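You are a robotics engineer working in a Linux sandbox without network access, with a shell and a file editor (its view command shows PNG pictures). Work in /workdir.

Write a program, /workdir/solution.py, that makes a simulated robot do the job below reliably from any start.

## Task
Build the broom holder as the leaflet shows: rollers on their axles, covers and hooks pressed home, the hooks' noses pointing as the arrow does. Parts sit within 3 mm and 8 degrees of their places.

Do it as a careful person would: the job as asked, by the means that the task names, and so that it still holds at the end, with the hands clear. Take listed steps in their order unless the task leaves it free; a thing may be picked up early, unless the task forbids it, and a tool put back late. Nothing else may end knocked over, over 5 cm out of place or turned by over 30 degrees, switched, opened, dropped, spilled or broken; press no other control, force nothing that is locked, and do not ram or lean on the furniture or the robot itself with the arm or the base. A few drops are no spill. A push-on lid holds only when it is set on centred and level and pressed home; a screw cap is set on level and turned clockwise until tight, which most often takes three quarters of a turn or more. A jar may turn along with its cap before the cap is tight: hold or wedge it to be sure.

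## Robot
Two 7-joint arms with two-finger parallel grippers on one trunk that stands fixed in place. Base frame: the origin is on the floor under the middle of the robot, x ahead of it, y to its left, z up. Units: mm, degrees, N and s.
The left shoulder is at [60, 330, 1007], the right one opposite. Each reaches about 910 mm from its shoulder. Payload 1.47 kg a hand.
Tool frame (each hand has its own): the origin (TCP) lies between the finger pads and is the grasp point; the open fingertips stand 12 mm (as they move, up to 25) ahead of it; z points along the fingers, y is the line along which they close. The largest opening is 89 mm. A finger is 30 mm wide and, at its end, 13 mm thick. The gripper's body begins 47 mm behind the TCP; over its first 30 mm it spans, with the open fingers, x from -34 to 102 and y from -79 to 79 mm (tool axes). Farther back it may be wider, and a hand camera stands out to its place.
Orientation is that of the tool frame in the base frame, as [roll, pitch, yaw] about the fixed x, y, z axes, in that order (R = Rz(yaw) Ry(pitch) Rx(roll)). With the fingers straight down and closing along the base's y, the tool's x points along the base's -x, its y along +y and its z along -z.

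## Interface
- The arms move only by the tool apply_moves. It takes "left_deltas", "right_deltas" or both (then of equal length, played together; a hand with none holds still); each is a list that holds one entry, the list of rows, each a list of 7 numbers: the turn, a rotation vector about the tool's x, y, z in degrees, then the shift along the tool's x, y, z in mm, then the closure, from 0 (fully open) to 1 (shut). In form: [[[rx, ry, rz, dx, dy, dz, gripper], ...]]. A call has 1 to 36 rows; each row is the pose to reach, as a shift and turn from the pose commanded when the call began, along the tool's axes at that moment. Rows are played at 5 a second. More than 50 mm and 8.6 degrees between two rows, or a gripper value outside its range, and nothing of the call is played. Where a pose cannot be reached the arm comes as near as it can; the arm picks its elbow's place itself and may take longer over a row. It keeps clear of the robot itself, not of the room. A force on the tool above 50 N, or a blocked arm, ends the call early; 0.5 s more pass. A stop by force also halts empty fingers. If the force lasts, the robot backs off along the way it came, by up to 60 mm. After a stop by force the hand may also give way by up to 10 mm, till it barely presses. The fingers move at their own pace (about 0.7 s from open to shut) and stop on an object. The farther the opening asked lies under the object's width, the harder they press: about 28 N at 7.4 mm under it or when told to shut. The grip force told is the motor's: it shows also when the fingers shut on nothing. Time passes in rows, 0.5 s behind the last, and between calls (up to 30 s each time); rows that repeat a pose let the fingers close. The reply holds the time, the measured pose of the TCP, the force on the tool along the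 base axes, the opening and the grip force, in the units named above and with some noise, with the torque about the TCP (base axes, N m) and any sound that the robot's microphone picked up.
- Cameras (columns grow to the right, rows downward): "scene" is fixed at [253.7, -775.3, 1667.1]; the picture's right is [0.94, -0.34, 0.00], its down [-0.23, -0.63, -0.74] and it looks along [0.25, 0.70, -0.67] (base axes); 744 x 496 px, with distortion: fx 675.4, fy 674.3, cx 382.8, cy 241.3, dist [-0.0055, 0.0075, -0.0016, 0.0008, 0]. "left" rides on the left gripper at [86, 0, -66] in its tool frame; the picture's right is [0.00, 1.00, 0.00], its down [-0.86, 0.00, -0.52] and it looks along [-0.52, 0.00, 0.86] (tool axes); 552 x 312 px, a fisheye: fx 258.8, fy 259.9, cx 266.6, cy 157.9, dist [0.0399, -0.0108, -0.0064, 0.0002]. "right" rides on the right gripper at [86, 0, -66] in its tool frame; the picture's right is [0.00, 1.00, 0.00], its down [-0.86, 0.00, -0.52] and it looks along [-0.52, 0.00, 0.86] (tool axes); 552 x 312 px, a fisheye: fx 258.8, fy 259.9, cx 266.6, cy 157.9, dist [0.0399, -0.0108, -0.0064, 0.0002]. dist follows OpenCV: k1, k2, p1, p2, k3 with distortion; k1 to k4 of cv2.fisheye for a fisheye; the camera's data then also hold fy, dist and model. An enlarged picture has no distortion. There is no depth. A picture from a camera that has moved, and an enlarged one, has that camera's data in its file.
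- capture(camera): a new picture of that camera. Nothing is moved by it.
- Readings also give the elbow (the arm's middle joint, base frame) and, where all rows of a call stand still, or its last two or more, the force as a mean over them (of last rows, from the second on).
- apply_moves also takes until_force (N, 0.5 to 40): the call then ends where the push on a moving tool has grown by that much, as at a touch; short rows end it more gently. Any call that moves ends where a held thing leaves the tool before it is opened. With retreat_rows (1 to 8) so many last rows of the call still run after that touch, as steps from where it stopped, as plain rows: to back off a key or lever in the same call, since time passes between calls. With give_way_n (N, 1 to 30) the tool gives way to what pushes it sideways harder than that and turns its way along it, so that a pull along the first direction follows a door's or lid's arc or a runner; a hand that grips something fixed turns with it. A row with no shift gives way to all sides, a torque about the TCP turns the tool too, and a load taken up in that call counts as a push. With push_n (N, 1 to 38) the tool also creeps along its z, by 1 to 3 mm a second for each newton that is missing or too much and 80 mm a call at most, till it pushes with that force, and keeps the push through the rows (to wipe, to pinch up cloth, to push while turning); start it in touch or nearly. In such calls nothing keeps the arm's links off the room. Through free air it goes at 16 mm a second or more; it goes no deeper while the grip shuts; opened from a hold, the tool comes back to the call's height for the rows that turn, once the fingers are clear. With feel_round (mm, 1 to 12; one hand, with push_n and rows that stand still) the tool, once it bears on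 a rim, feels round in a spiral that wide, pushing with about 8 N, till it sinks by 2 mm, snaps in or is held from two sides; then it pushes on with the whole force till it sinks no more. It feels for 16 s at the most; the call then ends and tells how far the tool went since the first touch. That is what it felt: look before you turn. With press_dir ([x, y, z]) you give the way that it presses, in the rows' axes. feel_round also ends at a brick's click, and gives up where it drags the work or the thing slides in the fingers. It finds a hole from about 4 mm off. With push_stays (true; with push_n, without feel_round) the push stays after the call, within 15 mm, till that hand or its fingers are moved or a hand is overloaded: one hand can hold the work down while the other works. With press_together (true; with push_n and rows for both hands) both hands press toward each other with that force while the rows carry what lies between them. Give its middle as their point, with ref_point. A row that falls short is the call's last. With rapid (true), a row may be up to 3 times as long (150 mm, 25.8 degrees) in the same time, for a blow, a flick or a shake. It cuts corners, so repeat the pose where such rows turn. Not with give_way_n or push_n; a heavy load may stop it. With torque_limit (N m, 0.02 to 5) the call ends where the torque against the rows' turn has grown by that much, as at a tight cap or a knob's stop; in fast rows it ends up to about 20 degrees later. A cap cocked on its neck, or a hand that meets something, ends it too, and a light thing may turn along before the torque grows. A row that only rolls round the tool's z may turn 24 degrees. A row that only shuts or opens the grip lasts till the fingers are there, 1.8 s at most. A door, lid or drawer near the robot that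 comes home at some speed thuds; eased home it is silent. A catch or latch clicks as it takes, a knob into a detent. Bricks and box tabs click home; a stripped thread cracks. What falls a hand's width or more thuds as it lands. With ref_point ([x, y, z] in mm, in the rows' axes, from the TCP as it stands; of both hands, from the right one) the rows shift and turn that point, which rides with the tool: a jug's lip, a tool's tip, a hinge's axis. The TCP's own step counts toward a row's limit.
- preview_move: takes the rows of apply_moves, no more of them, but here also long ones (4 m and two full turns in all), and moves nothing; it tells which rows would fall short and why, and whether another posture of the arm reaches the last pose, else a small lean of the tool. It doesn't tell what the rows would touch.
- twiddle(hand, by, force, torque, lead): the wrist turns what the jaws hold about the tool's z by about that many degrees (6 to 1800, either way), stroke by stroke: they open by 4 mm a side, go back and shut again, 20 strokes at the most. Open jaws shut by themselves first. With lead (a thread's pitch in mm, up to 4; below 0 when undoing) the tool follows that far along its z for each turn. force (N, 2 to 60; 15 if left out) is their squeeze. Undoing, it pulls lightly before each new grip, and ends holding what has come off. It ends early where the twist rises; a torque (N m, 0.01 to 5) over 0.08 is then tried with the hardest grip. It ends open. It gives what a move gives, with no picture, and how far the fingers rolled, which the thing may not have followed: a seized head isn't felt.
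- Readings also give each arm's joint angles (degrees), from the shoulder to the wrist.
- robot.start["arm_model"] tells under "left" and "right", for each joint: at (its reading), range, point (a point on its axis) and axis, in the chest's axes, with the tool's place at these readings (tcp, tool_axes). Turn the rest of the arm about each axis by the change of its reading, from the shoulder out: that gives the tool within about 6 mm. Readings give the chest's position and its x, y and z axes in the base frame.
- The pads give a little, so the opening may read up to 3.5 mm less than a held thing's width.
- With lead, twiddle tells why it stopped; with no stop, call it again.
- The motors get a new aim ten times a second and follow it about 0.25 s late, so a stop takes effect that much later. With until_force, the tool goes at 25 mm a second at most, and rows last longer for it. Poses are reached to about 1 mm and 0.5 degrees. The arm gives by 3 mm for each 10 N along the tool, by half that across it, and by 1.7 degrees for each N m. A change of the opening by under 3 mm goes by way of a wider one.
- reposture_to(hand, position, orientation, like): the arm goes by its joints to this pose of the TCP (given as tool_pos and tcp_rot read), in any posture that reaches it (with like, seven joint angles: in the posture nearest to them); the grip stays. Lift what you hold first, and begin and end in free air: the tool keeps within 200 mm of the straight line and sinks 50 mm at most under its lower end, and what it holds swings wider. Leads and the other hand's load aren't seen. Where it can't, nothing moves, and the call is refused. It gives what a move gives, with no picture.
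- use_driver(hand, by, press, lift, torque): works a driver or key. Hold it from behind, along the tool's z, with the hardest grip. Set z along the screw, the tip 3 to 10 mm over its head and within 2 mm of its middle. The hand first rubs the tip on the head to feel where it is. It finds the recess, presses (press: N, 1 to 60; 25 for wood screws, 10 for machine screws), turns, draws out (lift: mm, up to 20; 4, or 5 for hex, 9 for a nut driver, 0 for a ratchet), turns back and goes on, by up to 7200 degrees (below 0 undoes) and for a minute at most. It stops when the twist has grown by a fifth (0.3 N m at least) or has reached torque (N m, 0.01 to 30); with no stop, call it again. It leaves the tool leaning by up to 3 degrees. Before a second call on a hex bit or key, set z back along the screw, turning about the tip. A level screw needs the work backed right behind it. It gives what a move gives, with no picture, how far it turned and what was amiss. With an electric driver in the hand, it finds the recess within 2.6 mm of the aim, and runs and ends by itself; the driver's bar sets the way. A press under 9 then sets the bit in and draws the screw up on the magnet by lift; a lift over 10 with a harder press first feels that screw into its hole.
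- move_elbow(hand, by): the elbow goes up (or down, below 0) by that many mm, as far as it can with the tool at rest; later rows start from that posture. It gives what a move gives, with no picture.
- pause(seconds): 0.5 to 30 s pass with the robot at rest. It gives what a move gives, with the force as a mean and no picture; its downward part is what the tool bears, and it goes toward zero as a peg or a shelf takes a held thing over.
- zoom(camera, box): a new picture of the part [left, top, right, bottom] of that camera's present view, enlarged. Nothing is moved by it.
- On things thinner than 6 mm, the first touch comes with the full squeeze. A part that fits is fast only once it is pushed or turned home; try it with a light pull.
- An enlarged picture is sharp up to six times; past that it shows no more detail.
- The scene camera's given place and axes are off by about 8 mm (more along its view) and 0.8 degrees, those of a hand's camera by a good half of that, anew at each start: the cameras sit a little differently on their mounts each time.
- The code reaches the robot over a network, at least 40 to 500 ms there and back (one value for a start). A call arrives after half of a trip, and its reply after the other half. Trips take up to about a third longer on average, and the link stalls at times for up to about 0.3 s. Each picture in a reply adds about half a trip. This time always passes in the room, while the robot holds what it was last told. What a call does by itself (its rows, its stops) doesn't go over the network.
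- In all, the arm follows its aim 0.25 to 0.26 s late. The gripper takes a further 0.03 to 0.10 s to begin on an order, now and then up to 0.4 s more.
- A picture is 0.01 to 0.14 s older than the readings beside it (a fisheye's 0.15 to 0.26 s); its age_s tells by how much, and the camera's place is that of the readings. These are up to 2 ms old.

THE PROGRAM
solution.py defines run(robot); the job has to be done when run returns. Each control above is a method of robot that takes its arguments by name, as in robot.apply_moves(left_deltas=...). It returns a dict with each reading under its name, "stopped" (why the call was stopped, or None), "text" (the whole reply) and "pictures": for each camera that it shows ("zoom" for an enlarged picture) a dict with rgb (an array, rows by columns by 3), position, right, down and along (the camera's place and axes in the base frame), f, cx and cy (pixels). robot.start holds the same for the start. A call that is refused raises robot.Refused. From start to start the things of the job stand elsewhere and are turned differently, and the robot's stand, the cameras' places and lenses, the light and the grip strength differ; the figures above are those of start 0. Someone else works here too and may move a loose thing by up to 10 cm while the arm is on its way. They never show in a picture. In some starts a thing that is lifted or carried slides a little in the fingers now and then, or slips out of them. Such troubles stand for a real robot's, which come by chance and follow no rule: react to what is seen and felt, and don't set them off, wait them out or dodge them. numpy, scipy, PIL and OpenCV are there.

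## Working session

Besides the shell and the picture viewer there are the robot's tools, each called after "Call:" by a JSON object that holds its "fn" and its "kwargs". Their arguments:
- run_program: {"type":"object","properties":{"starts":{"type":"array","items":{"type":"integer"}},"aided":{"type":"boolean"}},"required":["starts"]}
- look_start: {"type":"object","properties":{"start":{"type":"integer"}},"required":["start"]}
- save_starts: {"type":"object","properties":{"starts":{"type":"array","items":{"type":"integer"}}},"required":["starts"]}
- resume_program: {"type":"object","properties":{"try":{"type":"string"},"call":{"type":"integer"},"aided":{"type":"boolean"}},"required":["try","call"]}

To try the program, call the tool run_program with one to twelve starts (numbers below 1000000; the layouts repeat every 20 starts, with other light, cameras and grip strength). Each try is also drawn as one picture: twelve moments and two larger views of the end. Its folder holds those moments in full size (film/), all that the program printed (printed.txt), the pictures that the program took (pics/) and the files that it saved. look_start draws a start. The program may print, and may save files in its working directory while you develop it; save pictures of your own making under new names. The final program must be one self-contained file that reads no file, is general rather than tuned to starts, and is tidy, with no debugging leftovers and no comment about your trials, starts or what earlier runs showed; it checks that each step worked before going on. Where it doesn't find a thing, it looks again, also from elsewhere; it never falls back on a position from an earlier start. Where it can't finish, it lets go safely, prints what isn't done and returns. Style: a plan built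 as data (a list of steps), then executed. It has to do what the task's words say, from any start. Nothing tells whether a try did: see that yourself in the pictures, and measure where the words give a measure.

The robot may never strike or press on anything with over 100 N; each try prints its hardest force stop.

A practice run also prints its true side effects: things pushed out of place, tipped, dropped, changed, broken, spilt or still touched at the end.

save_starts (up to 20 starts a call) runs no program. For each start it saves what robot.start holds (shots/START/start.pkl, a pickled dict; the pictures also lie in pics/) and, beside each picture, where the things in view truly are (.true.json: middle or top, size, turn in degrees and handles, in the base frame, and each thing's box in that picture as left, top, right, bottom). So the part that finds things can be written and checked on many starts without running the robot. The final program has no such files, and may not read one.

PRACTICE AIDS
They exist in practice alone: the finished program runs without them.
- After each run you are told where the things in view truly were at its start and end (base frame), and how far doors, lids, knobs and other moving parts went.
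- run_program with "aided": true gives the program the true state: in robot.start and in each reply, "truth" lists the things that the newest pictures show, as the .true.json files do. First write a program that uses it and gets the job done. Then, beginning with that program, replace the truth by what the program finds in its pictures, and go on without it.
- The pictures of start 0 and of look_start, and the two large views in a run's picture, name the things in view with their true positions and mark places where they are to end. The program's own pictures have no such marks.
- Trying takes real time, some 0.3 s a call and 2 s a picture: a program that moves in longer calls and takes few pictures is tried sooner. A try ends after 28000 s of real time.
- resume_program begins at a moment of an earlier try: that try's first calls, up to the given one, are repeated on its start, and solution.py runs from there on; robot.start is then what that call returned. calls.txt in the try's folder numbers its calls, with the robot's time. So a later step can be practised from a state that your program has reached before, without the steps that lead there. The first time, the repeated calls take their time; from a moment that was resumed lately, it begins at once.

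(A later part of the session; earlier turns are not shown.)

Call:
{"fn": "run_program", "kwargs": {"starts": [17,18,13], "aided": true}}

```text
start 17: the program ran to its end; ended at 160 s after 85 calls; force stops 0; side effects: none; picture: runs/008_start17/film.png
truly, at the start (base frame, mm): orange roller middle [462.0, 107.0, 773.0], turned 39.0 degrees; orange roller middle [465.0, 323.0, 773.0], turned -95.0 degrees; green roller cover middle [498.0, 393.0, 768.0], turned 40.0 degrees; green roller cover middle [672.0, 369.0, 770.0], turned -154.0 degrees; green hook middle [465.0, -47.0, 769.0], turned -112.0 degrees; green hook middle [525.0, -271.0, 769.0], turned 144.0 degrees; green hook middle [521.0, -104.0, 769.0], turned 91.0 degrees; holder kit board middle [545.0, 70.0, 763.0], turned -90.0 degrees; holder rail middle [590.0, 70.0, 778.0], turned -90.0 degrees; white post middle [685.0, 410.0, 759.0], turned -178.0 degrees
truly, at the end (base frame, mm): orange roller middle [462.0, 107.0, 773.0], turned 39.0 degrees; orange roller middle [597.0, 124.0, 781.0], turned -57.0 degrees; green roller cover middle [498.0, 393.0, 768.0], turned 40.0 degrees; green roller cover middle [672.0, 369.0, 770.0], turned -154.0 degrees; green hook middle [465.0, -47.0, 769.0], turned -112.0 degrees; green hook middle [525.0, -271.0, 769.0], turned 144.0 degrees; green hook middle [521.0, -104.0, 769.0], turned 91.0 degrees; white post middle [685.0, 410.0, 759.0], turned -178.0 degrees; bell foot middle [682.0, 521.0, 781.0], turned -91.0 degrees; holder kit board middle [545.0, 70.0, 763.0], turned -90.0 degrees; holder rail middle [590.0, 70.0, 778.0], turned -90.0 degrees; cream foot middle [785.0, 288.0, 762.0], turned -28.0 degrees
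FAILED , line 1362, in run
    job.carry_out(step)
    ~~~~~~~~~~~~~^^^^^^
  File "solution.py", line 1336, in carry_out
    route = Planner(bench, self.arms, kind).route(fit.pose, seat, 0)
                                                  ^^^^^^^^
AttributeError: 'NoneType' object has no attribute 'pose'

start 18: the program ran to its end; ended at 243 s after 130 calls; force stops 0; side effects: roller cover is still touched; picture: runs/008_start18/film.png
truly, at the start (base frame, mm): orange roller middle [622.0, 392.0, 773.0], turned -54.0 degrees; orange roller middle [589.0, 82.0, 773.0], turned -53.0 degrees; green roller cover middle [736.0, 326.0, 768.0], turned 174.0 degrees; green roller cover middle [543.0, 175.0, 766.0], turned 99.0 degrees; green hook middle [589.0, -140.0, 769.0], turned 19.0 degrees; green hook middle [554.0, -64.0, 769.0], turned 115.0 degrees; green hook middle [597.0, -206.0, 769.0], turned -65.0 degrees
truly, at the end (base frame, mm): orange roller middle [698.0, 173.0, 781.0], turned -162.0 degrees; orange roller middle [698.0, 41.0, 781.0], turned -32.0 degrees; green roller cover middle [698.0, 163.0, 816.0], turned -91.0 degrees; green roller cover middle [542.0, 175.0, 766.0], turned 99.0 degrees; green hook middle [589.0, -140.0, 769.0], turned 19.0 degrees; green hook middle [554.0, -64.0, 769.0], turned 115.0 degrees; green hook middle [597.0, -206.0, 769.0], turned -65.0 degrees; holder rail middle [690.0, 119.0, 778.0], turned -90.0 degrees; holder kit board middle [645.0, 120.0, 763.0], turned -90.0 degrees; cream foot middle [891.0, 299.0, 762.0], turned -69.0 degrees; holder leaflet middle [876.0, -81.0, 883.0], turned -91.0 degrees; front white basket middle [926.0, 332.0, 777.0], turned -93.0 degrees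; cream foot middle [959.0, 283.0, 762.0], turned 6.0 degrees; cream foot middle [980.0, 276.0, 762.0], turned 5.0 degrees; white post middle [785.0, 460.0, 759.0], turned -178.0 degrees; cream post middle [1061.0, 278.0, 787.0], turned 68.0 degrees
FAILED ^^^^^^^^^^
  File "solution.py", line 1062, in travel
    arm.reposture(moved(target, 70 * Z))
    ~~~~~~~~~~~~~^^^^^^^^^^^^^^^^^^^^^^^
  File "solution.py", line 780, in reposture
    raise Setback(f"the {self.name} arm does not reach") from refusal
<run_path>.Setback: the right arm does not reach

start 13: the program ran to its end; ended at 256 s after 134 calls; force stops 0; side effects: roller cover is still touched; picture: runs/008_start13/film.png
truly, at the start (base frame, mm): orange roller middle [496.0, 142.0, 773.0], turned -180.0 degrees; orange roller middle [613.0, 308.0, 761.0], turned 28.0 degrees; green roller cover middle [690.0, 94.0, 768.0], turned -89.0 degrees; green roller cover middle [481.0, 235.0, 763.0], turned -9.0 degrees; green hook middle [531.0, -207.0, 769.0], turned -174.0 degrees; green hook middle [497.0, -230.0, 769.0], turned 0.0 degrees; green hook middle [699.0, -245.0, 769.0], turned -73.0 degrees; holder rail middle [640.0, -80.0, 778.0], turned -90.0 degrees; holder kit board middle [595.0, -80.0, 763.0], turned -90.0 degrees; holder leaflet middle [843.0, -266.0, 883.0], turned -87.0 degrees; white post middle [735.0, 260.0, 759.0], turned -178.0 degrees
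truly, at the end (base frame, mm): orange roller middle [648.0, -158.0, 781.0], turned -175.0 degrees; orange roller middle [647.0, -26.0, 781.0], turned 48.0 degrees; green roller cover middle [647.0, -37.0, 819.0], turned -90.0 degrees; green roller cover middle [481.0, 235.0, 763.0], turned -9.0 degrees; green hook middle [531.0, -207.0, 769.0], turned -174.0 degrees; green hook middle [497.0, -230.0, 769.0], turned 0.0 degrees; green hook middle [699.0, -245.0, 769.0], turned -73.0 degrees; holder rail middle [640.0, -80.0, 778.0], turned -90.0 degrees; holder kit board middle [595.0, -80.0, 763.0], turned -90.0 degrees; cream foot middle [841.0, 99.0, 762.0], turned -69.0 degrees; cream foot middle [835.0, 138.0, 762.0], turned -28.0 degrees; holder leaflet middle [843.0, -266.0, 883.0], turned -87.0 degrees; front white basket middle [876.0, 132.0, 777.0], turned -93.0 degrees; cream foot middle [909.0, 83.0, 762.0], turned 6.0 degrees; cream foot middle [930.0, 76.0, 762.0], turned 5.0 degrees; white post middle [735.0, 260.0, 759.0], turned -178.0 degrees
FAILED ^^^^^^^^^^
  File "solution.py", line 1062, in travel
    arm.reposture(moved(target, 70 * Z))
    ~~~~~~~~~~~~~^^^^^^^^^^^^^^^^^^^^^^^
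  File "solution.py", line 780, in reposture
    raise Setback(f"the {self.name} arm does not reach") from refusal
<run_path>.Setback: the right arm does not reach
```

```bash
cd /workdir; cut -c1-260 runs/008_start18/log.txt | sed -n '24,175p' | grep -v 'kept' | head -130
```

```text
39 116s apply l 5  p [641.0, 115.9, 918.4] F [-0.2, 0.3, 0.1] w 88.9 q [87, 60, -78, 98, 32, 51, 54]
40 117s apply l 3  p [638.8, 118.1, 920.8] F [0.0, 0.1, 0.8] w 88.9 q [87, 59, -78, 99, 32, 51, 54]
41 118s apply l 3  p [638.9, 118.2, 918.4] F [0.3, 0.0, 0.7] w 88.9 q [87, 60, -78, 99, 32, 51, 54]
42 119s apply l 3  p [639.9, 117.6, 920.6] F [-0.3, 0.5, 0.0] w 88.9 q [87, 59, -78, 99, 32, 50, 54]
# mount right [-0.6  4.7 -6.5 -0.4  0.5 -0.2] 39 [0.2 0.4]
# mount left [-1.   2.1 -2.8  0.7  0.   0.4] 46 [0.2 0.5]
# rail [689.8 119.6 761.5   0.1   0.    0.1] [('green', [(array([-150.,   59.,   16.]), 2278), (array([-139., -189.,   12.]), 880), (array([-106., -256.,   11.]), 898), (array([ -89., -321.,   11.]), 970), (array([ 45., 206.,  17.]), 3085)]), ('orange', [(arra
# ===== the left roller on its axle
44 128s apply l 10  p [589.3, 371.2, 889.3] F [0.0, 0.0, 0.3] w 88.9 q [73, 32, -77, 126, 35, 34, 11]
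46 131s apply l 10  p [491.2, 334.2, 800.3] F [-0.4, -0.3, -1.0] w 88.9 q [106, 84, -70, 140, 42, 32, 72]
48 135s apply l 10  p [677.3, 212.6, 840.4] F [-0.2, 0.6, 0.7] w 88.9 q [78, 89, -81, 89, 30, 56, 80]
# examine roller [622.2 391.6 775.7] sup 0.92 miss 0.17 at [622.3 391.9 772.5] tilt 0 | err [ 0.3 -0.1 -0.5] true tilt 0
# route (2.9, 'left', 3, False, 'left', 3, True, array([ 8. , 53.5, 17. , -0. ,  0. , 90. ]))
50 142s apply l 15  p [617.6, 388.6, 835.1] F [-0.4, 0.2, -0.3] w 36.8 q [2, 22, -12, 141, -12, -29, 11]
# take sup 0.96 miss 0.08 at [622.1 391.8 772.5] tilt 0 moved 0.24
52 146s apply l 4  p [613.1, 391.2, 817.7] F [0.4, -0.1, -0.5] w 36.8 q [1, 25, -11, 141, -14, -31, 11]
53 147s apply l 3  p [615.8, 391.7, 818.9] F [-0.5, 0.9, 0.3] w 36.8 q [1, 25, -11, 140, -13, -32, 11]
54 148s apply l 3  p [615.9, 391.6, 819.1] F [0.0, 0.6, 0.7] w 36.8 q [0, 25, -11, 140, -14, -30, 12]
55 149s apply l 3  p [615.2, 391.4, 818.5] F [0.6, 0.1, -0.5] w 36.8 q [1, 25, -11, 141, -12, -32, 11]
56 152s apply l 8 {'until_force': 6} p [614.7, 391.2, 793.5] F [-0.3, -0.1, -0.4] w 36.8 q [1, 30, -11, 139, -12, -35, 11]
57 154s apply l 5  p [614.7, 391.2, 793.5] F [-0.1, -1.0, -0.5] w 26.4 q [1, 30, -11, 139, -12, -35, 11]
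# gripped 26.4 25
58 156s apply l 4  p [614.6, 391.7, 824.8] F [-0.5, -0.2, 0.6] w 26.4 q [0, 24, -11, 141, -14, -31, 11]
59 163s apply l 19  p [699.1, 181.0, 835.7] F [-1.2, 0.4, -0.3] w 26.4 q [-44, 79, 76, 81, -33, 57, -74]
61 169s apply r 19  p [686.3, 40.2, 862.6] F [0.1, -0.8, 0.2] w 88.8 q [-117, -47, 141, 91, 79, 24, -63]
63 173s apply r 3  p [689.1, 40.2, 864.1] F [0.4, 0.4, 0.0] w 88.8 q [-118, -47, 141, 91, 78, 24, -62]
# register 2 [-0.8  0.1] [2.6, 4.1]
# register 1 [-0.2 -0.1] [1.5]
# register 1 [ 0.4 -0.1] [1.5]
# load 3 sup 0.93 miss 0.15 at [698.9 174.  813.8] tilt 1 change [-0.8  0.3  0.4  2.1 -0.4 -1.1] | err [-0.1 -0.  -1.2] true tilt 1
65 178s apply l 3  p [699.0, 180.6, 827.7] F [0.1, 0.8, -0.6] w 26.4 q [-42, 80, 75, 77, -31, 62, -77]
66 183s apply l 10 {'until_force': 8} p [698.0, 179.6, 810.1] F [1.1, 1.8, 1.7] w 26.4 q [-42, 81, 74, 78, -32, 59, -78]
# put_in [-0.6 -0.7  7.7]
67 186s apply l 5  p [698.1, 178.9, 810.0] F [0.6, -0.3, -0.7] w 38.6 q [-42, 81, 74, 78, -32, 59, -78]
68 188s apply l 5  p [697.9, 178.9, 851.0] F [-0.8, 0.2, -0.1] w 38.6 q [-43, 79, 77, 78, -32, 62, -75]
69 191s apply r 19  p [383.5, -432.5, 1005.2] F [-0.2, 0.0, -0.2] w 88.8 q [-54, -48, 26, 151, 35, 60, -48]
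70 194s apply l 7  p [687.9, 209.7, 883.8] F [0.4, -1.3, -0.6] w 88.7 q [-42, 56, 68, 89, -39, 58, -45]
72 198s apply l 11  p [598.7, 267.0, 798.2] F [-0.7, -0.6, -0.1] w 88.7 q [-67, 62, 51, 133, -55, -20, -29]
74 201s apply l 7  p [565.4, 166.5, 830.9] F [0.2, -0.1, 0.1] w 88.7 q [-45, 30, 51, 140, -35, -10, -12]
# register 4 [ 0.2 -0.4] [2.9, 3.0, 3.4, 4.7]
# register 3 [ 0.8 -0.2] [3.0, 3.3, 4.8]
# register 3 [0.6 0.2] [3.1, 3.3, 4.9]
# seat sup 0.98 miss 0.09 at [698.2 173.6 780.5] tilt 0 [ 0.4  0.6 -0.1  0.1  0.   0.9] | err [ 0.2  0.6 -0.5] true tilt 0
# ===== the right roller on its axle
76 205s apply l 6  p [467.7, 82.7, 860.4] F [0.4, -0.1, 0.5] w 88.7 q [-56, 20, 83, 140, -27, 22, -8]
78 209s apply l 8  p [651.9, 167.6, 875.6] F [-0.5, -0.2, -1.2] w 88.7 q [-21, 44, 51, 86, -35, 67, -20]
80 214s apply l 11  p [515.5, 177.0, 857.8] F [0.2, 0.9, 0.2] w 88.7 q [-30, 4, 49, 139, -31, 22, 51]
# examine roller [588.7  82.4 776.3] sup 0.93 miss 0.17 at [588.7  82.  772.9] tilt 1 | err [-0.3  0.  -0.1] true tilt 0
# route (2.8, 'right', 2, False, 'right', 2, True, array([  8. , -78.5,  17. ,  -0. ,  -0. , -90. ]))
82 221s apply l 11  p [380.0, 431.2, 1010.5] F [0.1, 1.0, 0.1] w 88.7 q [-24, -44, 2, 152, 11, 53, -28]
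83 225s apply r 19  p [584.8, 80.5, 834.0] F [-0.6, -0.1, 0.9] w 36.9 q [-111, -40, 142, 100, 67, 34, -72]
# take sup 0.98 miss 0.09 at [589.2  81.3 773. ] tilt 1 moved 0.95
85 229s apply r 4  p [588.6, 77.8, 820.4] F [0.4, -0.7, 0.8] w 36.9 q [-112, -42, 143, 99, 69, 34, -74]
86 230s apply r 3  p [587.2, 80.6, 820.5] F [0.4, 1.4, 0.0] w 36.9 q [-112, -42, 143, 99, 69, 34, -74]
87 232s apply r 3  p [587.4, 79.3, 820.5] F [-0.9, 0.2, 0.1] w 36.9 q [-112, -42, 143, 99, 69, 34, -74]
88 234s apply r 8 {'until_force': 6} p [587.6, 80.4, 794.1] F [-0.1, -0.7, -0.1] w 36.9 q [-113, -45, 145, 98, 74, 32, -78]
89 236s apply r 5  p [587.6, 80.4, 794.1] F [-0.3, -0.4, 0.0] w 27.3 q [-113, -45, 145, 98, 74, 32, -78]
# gripped 27.3 25
90 238s apply r 5  p [587.6, 80.9, 824.5] F [1.2, 0.2, 0.3] w 27.3 q [-111, -42, 142, 99, 70, 34, -74]
91 241s apply r 8  p [699.3, 39.1, 837.8] F [0.4, -0.8, -0.7] w 26.7 q [-141, -60, 147, 59, 63, 67, -94]
93 249s apply l 15  p [719.8, 182.3, 830.9] F [-0.2, 0.0, -0.9] w 88.7 q [4, 38, -2, 101, 98, 44, -131]
95 255s apply l 8  p [687.6, 138.4, 870.6] F [0.2, -0.6, -0.9] w 88.7 q [3, 41, -3, 89, 71, 68, -124]
# load 3 sup 0.84 miss 0.28 at [699.6  41.5 816.1] tilt 3 change [0.  0.2 0.7 1.7 1.7 2.6] | err [ 0.6 -0.5 -0.9] true tilt 2
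97 260s apply r 4  p [695.8, 39.5, 827.8] F [-0.5, -0.9, 0.6] w 26.7 q [-138, -59, 146, 63, 63, 63, -96]
98 262s apply r 3  p [697.2, 39.3, 827.1] F [-0.5, 0.1, 0.1] w 26.7 q [-138, -59, 146, 63, 63, 63, -97]
99 267s apply r 10 {'until_force': 8} p [696.6, 38.8, 808.7] F [0.0, 0.3, 0.6] w 26.7 q [-138, -61, 147, 63, 64, 62, -98]
# put_in [-0.2 -0.2  6.8]
100 270s apply r 5  p [696.6, 38.8, 808.7] F [-0.3, -0.8, 0.5] w 38.6 q [-138, -61, 147, 63, 64, 62, -98]
101 273s apply r 5  p [694.4, 38.6, 850.3] F [0.5, -0.2, 0.1] w 38.6 q [-138, -56, 147, 63, 61, 64, -95]
102 278s apply r 19  p [382.7, -433.4, 1004.4] F [0.2, -0.5, -0.9] w 88.9 q [-154, 56, 141, 151, -35, 60, 9]
103 281s apply l 10  p [676.2, 71.1, 882.3] F [0.8, 0.1, 1.0] w 88.7 q [38, 34, -22, 92, 34, 44, -56]
105 285s apply l 10  p [624.2, 214.3, 832.9] F [0.1, -0.3, -0.1] w 88.7 q [23, 20, -14, 128, 150, 31, -157]
107 289s apply l 10  p [514.6, -15.6, 834.8] F [-0.2, -0.1, -0.5] w 88.7 q [108, 48, -65, 125, 175, 20, -125]
# register 3 [0.5 0.2] [2.9, 2.8, 5.1]
# register 4 [ 1.1 -0.6] [3.2, 3.2, 3.5, 3.2]
# register 2 [ 0.8 -0.2] [2.7, 3.3]
# seat sup 0.97 miss 0.11 at [697.6  41.6 780.2] tilt 0 [-0.3  0.5 -0.2 -0.2 -0.   0.6] | err [-0.4  0.6 -0.8] true tilt 0
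# ===== the left cover pressed home
109 294s apply l 11  p [629.5, 271.8, 863.9] F [0.0, -0.8, 0.3] w 88.7 q [57, 30, -57, 116, 55, 40, -65]
111 298s apply l 8  p [727.8, 446.5, 860.8] F [0.5, -1.4, 0.0] w 88.7 q [20, 48, -48, 84, 59, 58, -75]
113 303s apply l 8  p [575.3, 419.0, 842.1] F [0.0, 0.4, -0.7] w 88.7 q [15, 19, -40, 136, 109, 57, -142]
# examine cover [736.8 326.2 774.6] sup 0.88 miss 0.24 at [736.1 325.9 768.1] tilt 17 | err [ 0.1 -0.1  0.1] true tilt 18
# route (5.9, 'left', 30, False, 'left', 30, True, array([ 8., 33., 35., -0.,  0., -0.]))
115 325s apply l 11  p [743.9, 325.1, 834.7] F [0.1, 0.1, -0.3] w 58.1 q [30, 55, -48, 75, 46, 61, -27]
# take sup 0.94 miss 0.14 at [735.9 325.7 768.1] tilt 17 moved 0.35
117 329s apply l 4  p [744.4, 324.5, 819.7] F [0.4, -0.5, 0.1] w 58.1 q [30, 57, -48, 75, 48, 60, -28]
118 331s apply l 3  p [745.0, 327.0, 818.9] F [-0.4, -0.1, 0.2] w 58.1 q [30, 56, -48, 76, 48, 59, -29]
119 332s apply l 3  p [743.9, 326.5, 819.0] F [0.6, -0.4, 0.1] w 58.1 q [30, 56, -48, 75, 48, 60, -29]
120 335s apply l 8 {'until_force': 6} p [741.6, 326.3, 794.3] F [0.3, 1.2, 0.6] w 58.1 q [30, 58, -47, 77, 49, 57, -29]
121 336s apply l 3 {'until_force': 6} p [744.7, 325.5, 793.8] F [-0.1, -1.2, 0.3] w 58.1 q [30, 58, -46, 76, 49, 57, -30]
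122 339s apply l 5  p [744.7, 325.6, 793.8] F [0.2, 0.9, 0.2] w 46.1 q [30, 58, -46, 76, 49, 57, -30]
# gripped 46.1 46
123 341s apply l 4  p [745.9, 325.2, 824.2] F [-0.6, 0.4, -0.2] w 46.1 q [30, 56, -47, 75, 47, 59, -28]
124 347s apply l 17  p [698.4, 164.2, 842.1] F [0.5, -0.1, -0.4] w 46.1 q [51, 74, -70, 54, 40, 85, 94]
126 357s apply r 17  p [664.7, -22.5, 878.4] F [-0.4, 0.1, 0.5] w 88.9 q [-6, 41, 34, 119, -5, -31, -22]
128 363s apply r 15  p [614.4, 2.1, 896.8] F [0.3, 0.7, -0.1] w 88.9 q [6, 32, 30, 127, 13, -36, -23] right hand out of reach, approached as far as the arm can: row 4 (row 4: the arm would meet the other arm; short by 15.0 mm and 1.0 degrees)
# travel fell short right 252.51 None
129 365s apply r 4  p [613.6, 2.2, 897.4] F [-0.1, 0.1, 0.2] w 88.9 q [7, 31, 30, 127, 14, -36, -24] right hand out of reach, approached as far as the arm can: row 1 (row 1: the arm would meet the other arm; short by 35.0 mm and 0.0 degrees)
# Traceback (most recent call last):
  File "solution.py", line 777, in reposture
    self.readings.update(self.robot.reposture_to(
                         ~~~~~~~~~~~~~~~~~~~~~~~^
        hand=self.name, position=target[:3, 3].tolist(), orientation=angles.tolist()))
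        ^^^^^^^^^^^^^^^^^^^^^^^^^^^^^^^^^^^^^^^^^^^^^^^^^^^^^^^^^^^^^^^^^^^^^^^^^^^^^
  File "solution.py", line 1401, in call
    r = getattr(s._r, name)(**kw); _state['n'] += 1
    return self._answer()
           ~~~~~~~~~~~~^^
Refused: it found no way there; nothing moved

The above exception was the direct cause of the following exception:

Traceback (most recent call last):
  File "solution.py", line 1412, in run
    try: _run(_Spy(robot))
         ~~~~^^^^^^^^^^^^^
  File "solution.py", line 1362, in run
    job.carry_out(step)
    ~~~~~~~~~~~~~^^^^^^
  File "solution.py", line 1348, in carry_out
    self.put_in(route.last.arm, kind, seat, route.end)
    ~~~~~~~~~~~^^^^^^^^^^^^^^^^^^^^^^^^^^^^^^^^^^^^^^^
  File "solution.py", line 1285, in put_in
    self.measure_load(arm, True)
    ~~~~~~~~~~~~~~~~~^^^^^^^^^^^
  File "solution.py", line 1216, in measure_load
    views += self.views_of(arm.other, apply(place, shape.skin[::40]), 2, 60, views)
```

```bash
cd /workdir && ls && wc -l src/*.py dev/*.py && cat src/00_head.py src/10_shapes.py src/15_hand.py
```

```text
__pycache__
build.sh
dev
mont.py
pics
runs
shots
solution.py
src
start0
    94 src/00_head.py
   116 src/10_shapes.py
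    51 src/15_hand.py
   194 src/20_rail.py
   121 src/25_parts.py
   104 src/30_bench.py
   127 src/40_arm.py
   188 src/50_plan.py
   369 src/60_job.py
    63 dev/ba1.py
    40 dev/ba2.py
    30 dev/ba3.py
    54 dev/base.py
    21 dev/e1.py
    27 dev/e2.py
    38 dev/e3.py
    29 dev/e4.py
    50 dev/harness.py
    91 dev/kin.py
    23 dev/o2.py
    10 dev/off.py
    15 dev/t_carve.py
    18 dev/t_parts.py
    20 dev/t_plan.py
    19 dev/t_rail.py
    23 dev/t_rail2.py
    13 dev/t_route.py
    51 dev/t_shape.py
  1999 total
"""Builds the broom holder: two rollers, two covers and three hooks on the rail.

The hand cameras find the rail and calibrate themselves on it. Each part is then
located by fitting its outline, picked with a grasp that also suits its seat (set
down and taken anew where no such grasp exists), measured in the fingers, put in,
pressed home and checked. Lengths are in mm, poses are 4 x 4 matrices.
"""
import functools
import itertools
from collections import namedtuple

import cv2
import numpy as np
from scipy.ndimage import maximum_filter1d
from scipy.optimize import least_squares
from scipy.spatial import ConvexHull
from scipy.spatial.transform import Rotation

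cv2.setNumThreads(1)


# ---------------------------------------------------------------- geometry

X, Y, Z = np.eye(3)


def pose(rotation=np.eye(3), place=(0, 0, 0)):
    T = np.eye(4)
    T[:3, :3], T[:3, 3] = rotation, place
    return T


def shift(x=0.0, y=0.0, z=0.0):
    return pose(place=(x, y, z))


def turn(axis, degrees):
    return pose(Rotation.from_rotvec(np.radians(degrees) * np.asarray(axis)).as_matrix())


def moved(T, by):
    return pose(T[:3, :3], T[:3, 3] + by)


def nudge(step):
    """The pose of a small step: three shifts, then a rotation vector in degrees."""
    return pose(Rotation.from_rotvec(step[3:6], degrees=True).as_matrix(), step[:3])


def step_of(T):
    return np.r_[T[:3, 3], Rotation.from_matrix(T[:3, :3]).as_rotvec(degrees=True)]


def inv(T):
    return np.linalg.inv(T)


def apply(T, points):
    """Points carried by one pose, or by each of a stack of poses."""
    points = np.asarray(points, float)
    if T.ndim == 2:
        return points @ T[:3, :3].T + T[:3, 3]
    return points @ T[:, :3, :3].transpose(0, 2, 1) + T[:, None, :3, 3]


def unit(v):
    return v / (np.linalg.norm(v, axis=-1, keepdims=True) + 1e-12)


def angle(a, b):
    return np.degrees(np.arccos(np.clip(np.sum(unit(a) * unit(b), -1), -1, 1)))


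def swing(a, b):
    """The rotation vectors of the shortest turns that take directions a to b."""
    return unit(np.cross(a, b)) * np.radians(angle(a, b))[..., None]


def leaning(yaw, lean):
    """A tool that points down with its camera toward yaw, the camera's side raised by lean."""
    return turn(Z, yaw) @ turn(X, 180) @ turn(Y, lean)


def grid(*axes):
    return np.stack(np.meshgrid(*axes, indexing="ij"), -1).reshape(-1, len(axes))


def sample(image, pixels):
    """Image values at pixel positions of any shape; 0 outside the image."""
    flat = np.asarray(pixels, np.float32).reshape(-1, 2)
    padded = np.zeros((-(-max(len(flat), 1) // 1024) * 1024, 2), np.float32)
    padded[:len(flat)] = flat
    values = cv2.remap(image, padded.reshape(-1, 1024, 2), None, cv2.INTER_LINEAR)
    return values.reshape(len(padded), -1)[:len(flat)].reshape(pixels.shape[:-1] + image.shape[2:])


# ---------------------------------------------------------------- the parts

def prism(corners, low, high, bevel):
    """Vertices of a convex polygon drawn out along z, with bevelled ends."""
    corners = np.asarray(corners, float)
    before = unit(corners - np.roll(corners, 1, 0))
    after = np.roll(before, -1, 0)
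    inward = (before + after)[:, ::-1] * [-1, 1] / (1 + np.sum(before * after, 1, keepdims=True))
    return np.vstack([np.c_[corners + inset * inward, np.full(len(corners), z)] for inset, z in
                      ((bevel, low), (0, low + bevel), (0, high - bevel), (bevel, high))])


def arc(x, y, radius, first, last, count):
    a = np.radians(np.linspace(first, last, count))
    return np.c_[x + radius * np.cos(a), y + radius * np.sin(a)]


def disc(x, y, radius, count=16):
    return arc(x, y, radius, 0, 360 - 360 / count, count)


def oblong(x, y, bevel):
    a, b = x - bevel, y - bevel
    return [(x, b), (a, y), (-a, y), (-x, b), (-x, -b), (-a, -y), (a, -y), (x, -b)]


def roller_pieces(radius=13.45, height=21.9, bevel=0.8):
    return [prism(disc(0, 0, radius, 32), 0, height, bevel)]


def cover_pieces(half=23.0, back=9.0, front=32.0, thick=10.1, small=4.0, large=11.8, bevel=1.3, peg=9.0, r=3.0):
    plate = np.vstack([arc(half - large, front - large, large, 0, 90, 7),
                       arc(large - half, front - large, large, 90, 180, 7),
                       arc(small - half, small - back, small, 180, 270, 4),
                       arc(half - small, small - back, small, 270, 360, 4)])
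    return [prism(plate, 0, thick, bevel)] + [prism(disc(x, 0, r, 10), -peg, 1, 0.9) for x in (-14, 14)]


def hook_pieces(peg=3.9, foot=10.1, collar=6.9, neck=13.8, deep=4.3, wide=5.8, under=37.1, tip=20.8, low=44.3,
                high=48.6, top=46.3, heel=44.2, thick=6.0):
    nose = [(-deep, under), (deep, under), (tip, low), (tip, high), (0, top), (-deep, heel)]
    return [prism(oblong(peg, peg, 0.5), 0, foot + 2, 1.2),
            prism(oblong(collar, collar, 0.5), foot, neck, 0.5),
            prism(oblong(deep, wide, 0.5), neck - 1, heel, 0.3),
            apply(turn(X, 90), prism(nose, -thick, thick, 0.5))]


def sphere_directions(count):
    z, a = 1 - (2 * np.arange(count) + 1) / count, np.arange(count) * np.pi * (3 - 5 ** 0.5)
    return np.c_[np.sqrt(1 - z * z) * np.cos(a), np.sqrt(1 - z * z) * np.sin(a), z]


def outline(pieces, project, spacing):
    """Points of the part on its outline in a picture, and the outward normals there."""
    rings = []
    for piece in pieces:
        pixels = project(piece)
        order = cv2.convexHull(pixels.astype(np.float32), returnPoints=False)[:, 0]
        sides = np.roll(pixels[order], -1, 0) - pixels[order]
        rings.append((piece[order], pixels[order], sides, unit(sides[:, ::-1] * [1, -1])))
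    points, normals = [], []
    for ring in rings:
        corners, pixels, sides, outward = ring
        lengths = np.linalg.norm(sides, axis=1) + 1e-9
        ends = np.cumsum(lengths)
        at = np.arange(spacing / 2, ends[-1], spacing)
        i = np.searchsorted(ends, at)
        u = (1 - (ends[i] - at) / lengths[i])[:, None]
        beside = pixels[i] + u * sides[i] + 0.3 * spacing * outward[i]
        free = np.ones(len(i), bool)
        for other in rings:
            if other is not ring:
                free &= (beside @ other[3].T - np.sum(other[1] * other[3], 1)).max(1) > 0
        points.append((corners[i] + u * (np.roll(corners, -1, 0)[i] - corners[i]))[free])
        normals.append(outward[i][free])
    return np.vstack(points), np.vstack(normals)


class Shape:
    """A part as convex pieces, in the frame that it has on the rail."""
    DIRECTIONS = sphere_directions(400)

    def __init__(self, name, colour, pieces, round_=False):
        self.name, self.colour, self.pieces, self.round = name, colour, pieces, round_
        self.vertices = np.vstack(pieces)
        self.middle = (self.vertices.min(0) + self.vertices.max(0)) / 2
        self.size = np.linalg.norm(self.vertices - self.middle, axis=1).max()
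        self.faces = [ConvexHull(piece).equations for piece in pieces]
        low, high = self.vertices.min(0), self.vertices.max(0)
        cells = grid(*[np.linspace(a + 0.1, b - 0.1, int((b - a) / 1.2)) for a, b in zip(low, high)])
        depth = self.distance(cells)
        self.skin = cells[(depth < 0) & (depth > -1.3)]
        rings = [self.ring(d) for d in self.DIRECTIONS]
        self.rings, self.ring_normals = np.array([r[0] for r in rings]), np.array([r[1] for r in rings])
        self.ring_lengths = np.array([r[2] for r in rings])
        axes = Rotation.from_rotvec(swing(Z, sphere_directions(120)))
        spins = [0] if round_ else np.arange(0, 360, 20)
        self.attitudes = np.vstack([(axes * Rotation.from_euler("z", s, True)).as_matrix() for s in spins])

    def distance(self, points):
        """Roughly how far outside the part the points lie (below 0 inside)."""
        return np.min([(points @ f[:, :3].T + f[:, 3]).max(-1) for f in self.faces], axis=0)

    def ring(self, direction, count=40):
        """The outline as seen from afar along a direction."""
        axes = Rotation.from_rotvec(swing(Z, direction)).as_matrix()[:, :2]
        points, normals = outline(self.pieces, lambda p: p @ axes, 1.0)
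        pick = np.linspace(0, len(points) - 1, count).astype(int)
        return points[pick], normals[pick] @ axes.T, len(points)


ROLLER = Shape("roller", "orange", roller_pieces(), round_=True)
COVER = Shape("cover", "green", cover_pieces())
HOOK = Shape("hook", "green", hook_pieces())


# ---------------------------------------------------------------- the hand's shape

FULL_OPENING = 89.0
BODY = np.array([[(-34, -53, -150), (34, 53, -45)],         # housing
                 [(-57, -18, -119), (-34, 18, -79)],        # box on its back
                 [(72, -16, -100), (102, 16, -63)],         # camera
                 [(34, -16, -125), (111, 16, -76)],         # the camera's bracket
                 [(-45, -52, -300), (45, 52, -150)]], float)


def fingertips(opening):
    """How far the fingertips stand ahead of the TCP; they swing forward as they close."""
    return np.sqrt(54.7 ** 2 - (opening / 2 - 9.5) ** 2) - 29.7


def hand_boxes(width, opening):
    """The hand as boxes in the tool's frame, fingers first, these anywhere from width to opening apart."""
    tip, back, inner, outer = fingertips(width), fingertips(opening), width / 2, opening / 2
    side = np.array([[(-15, inner, back - 38), (15, outer + 13, tip)],
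                     [(-16, inner + 2, back - 62), (16, outer + 22, tip - 38)],
                     [(-10, inner + 10, back - 95), (10, outer + 44, tip - 58)]])
    other = np.sort(side * [1, -1, 1], axis=1)
    return np.concatenate([side[:1], other[:1], side[1:], other[1:], BODY])


def box_skin(boxes, pitch):
    points = []
    for low, high in boxes:
        cells = grid(*[np.linspace(a, b, int(np.ceil((b - a) / pitch)) + 1) for a, b in zip(low, high)])
        points.append(cells[np.any((cells == low) | (cells == high), axis=1)])
    return np.vstack(points)


def box_distance(boxes, points):
    beyond = np.abs(points[..., None, :] - boxes.mean(1)) - (boxes[:, 1] - boxes[:, 0]) / 2
    return np.linalg.norm(np.maximum(beyond, 0), axis=-1).min(-1)


def boxes_hide(boxes, eye, points):
    """Whether the straight lines from eye to the points pass through a box."""
    way = (points - eye)[..., None, None, :]
    crossings = (boxes - eye) / np.where(np.abs(way) < 1e-9, 1e-9, way)
    enter, leave = crossings.min(-2).max(-1), crossings.max(-2).min(-1)
    return np.any((enter < leave) & (enter > 0.15) & (enter < 1), axis=-1)


def hands_apart(A, boxes_a, B, boxes_b):
    """The gap between two hands; B may be a stack of poses."""
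    return box_distance(boxes_a, apply(inv(A) @ B, box_skin(boxes_b, 22))).min(-1)
```

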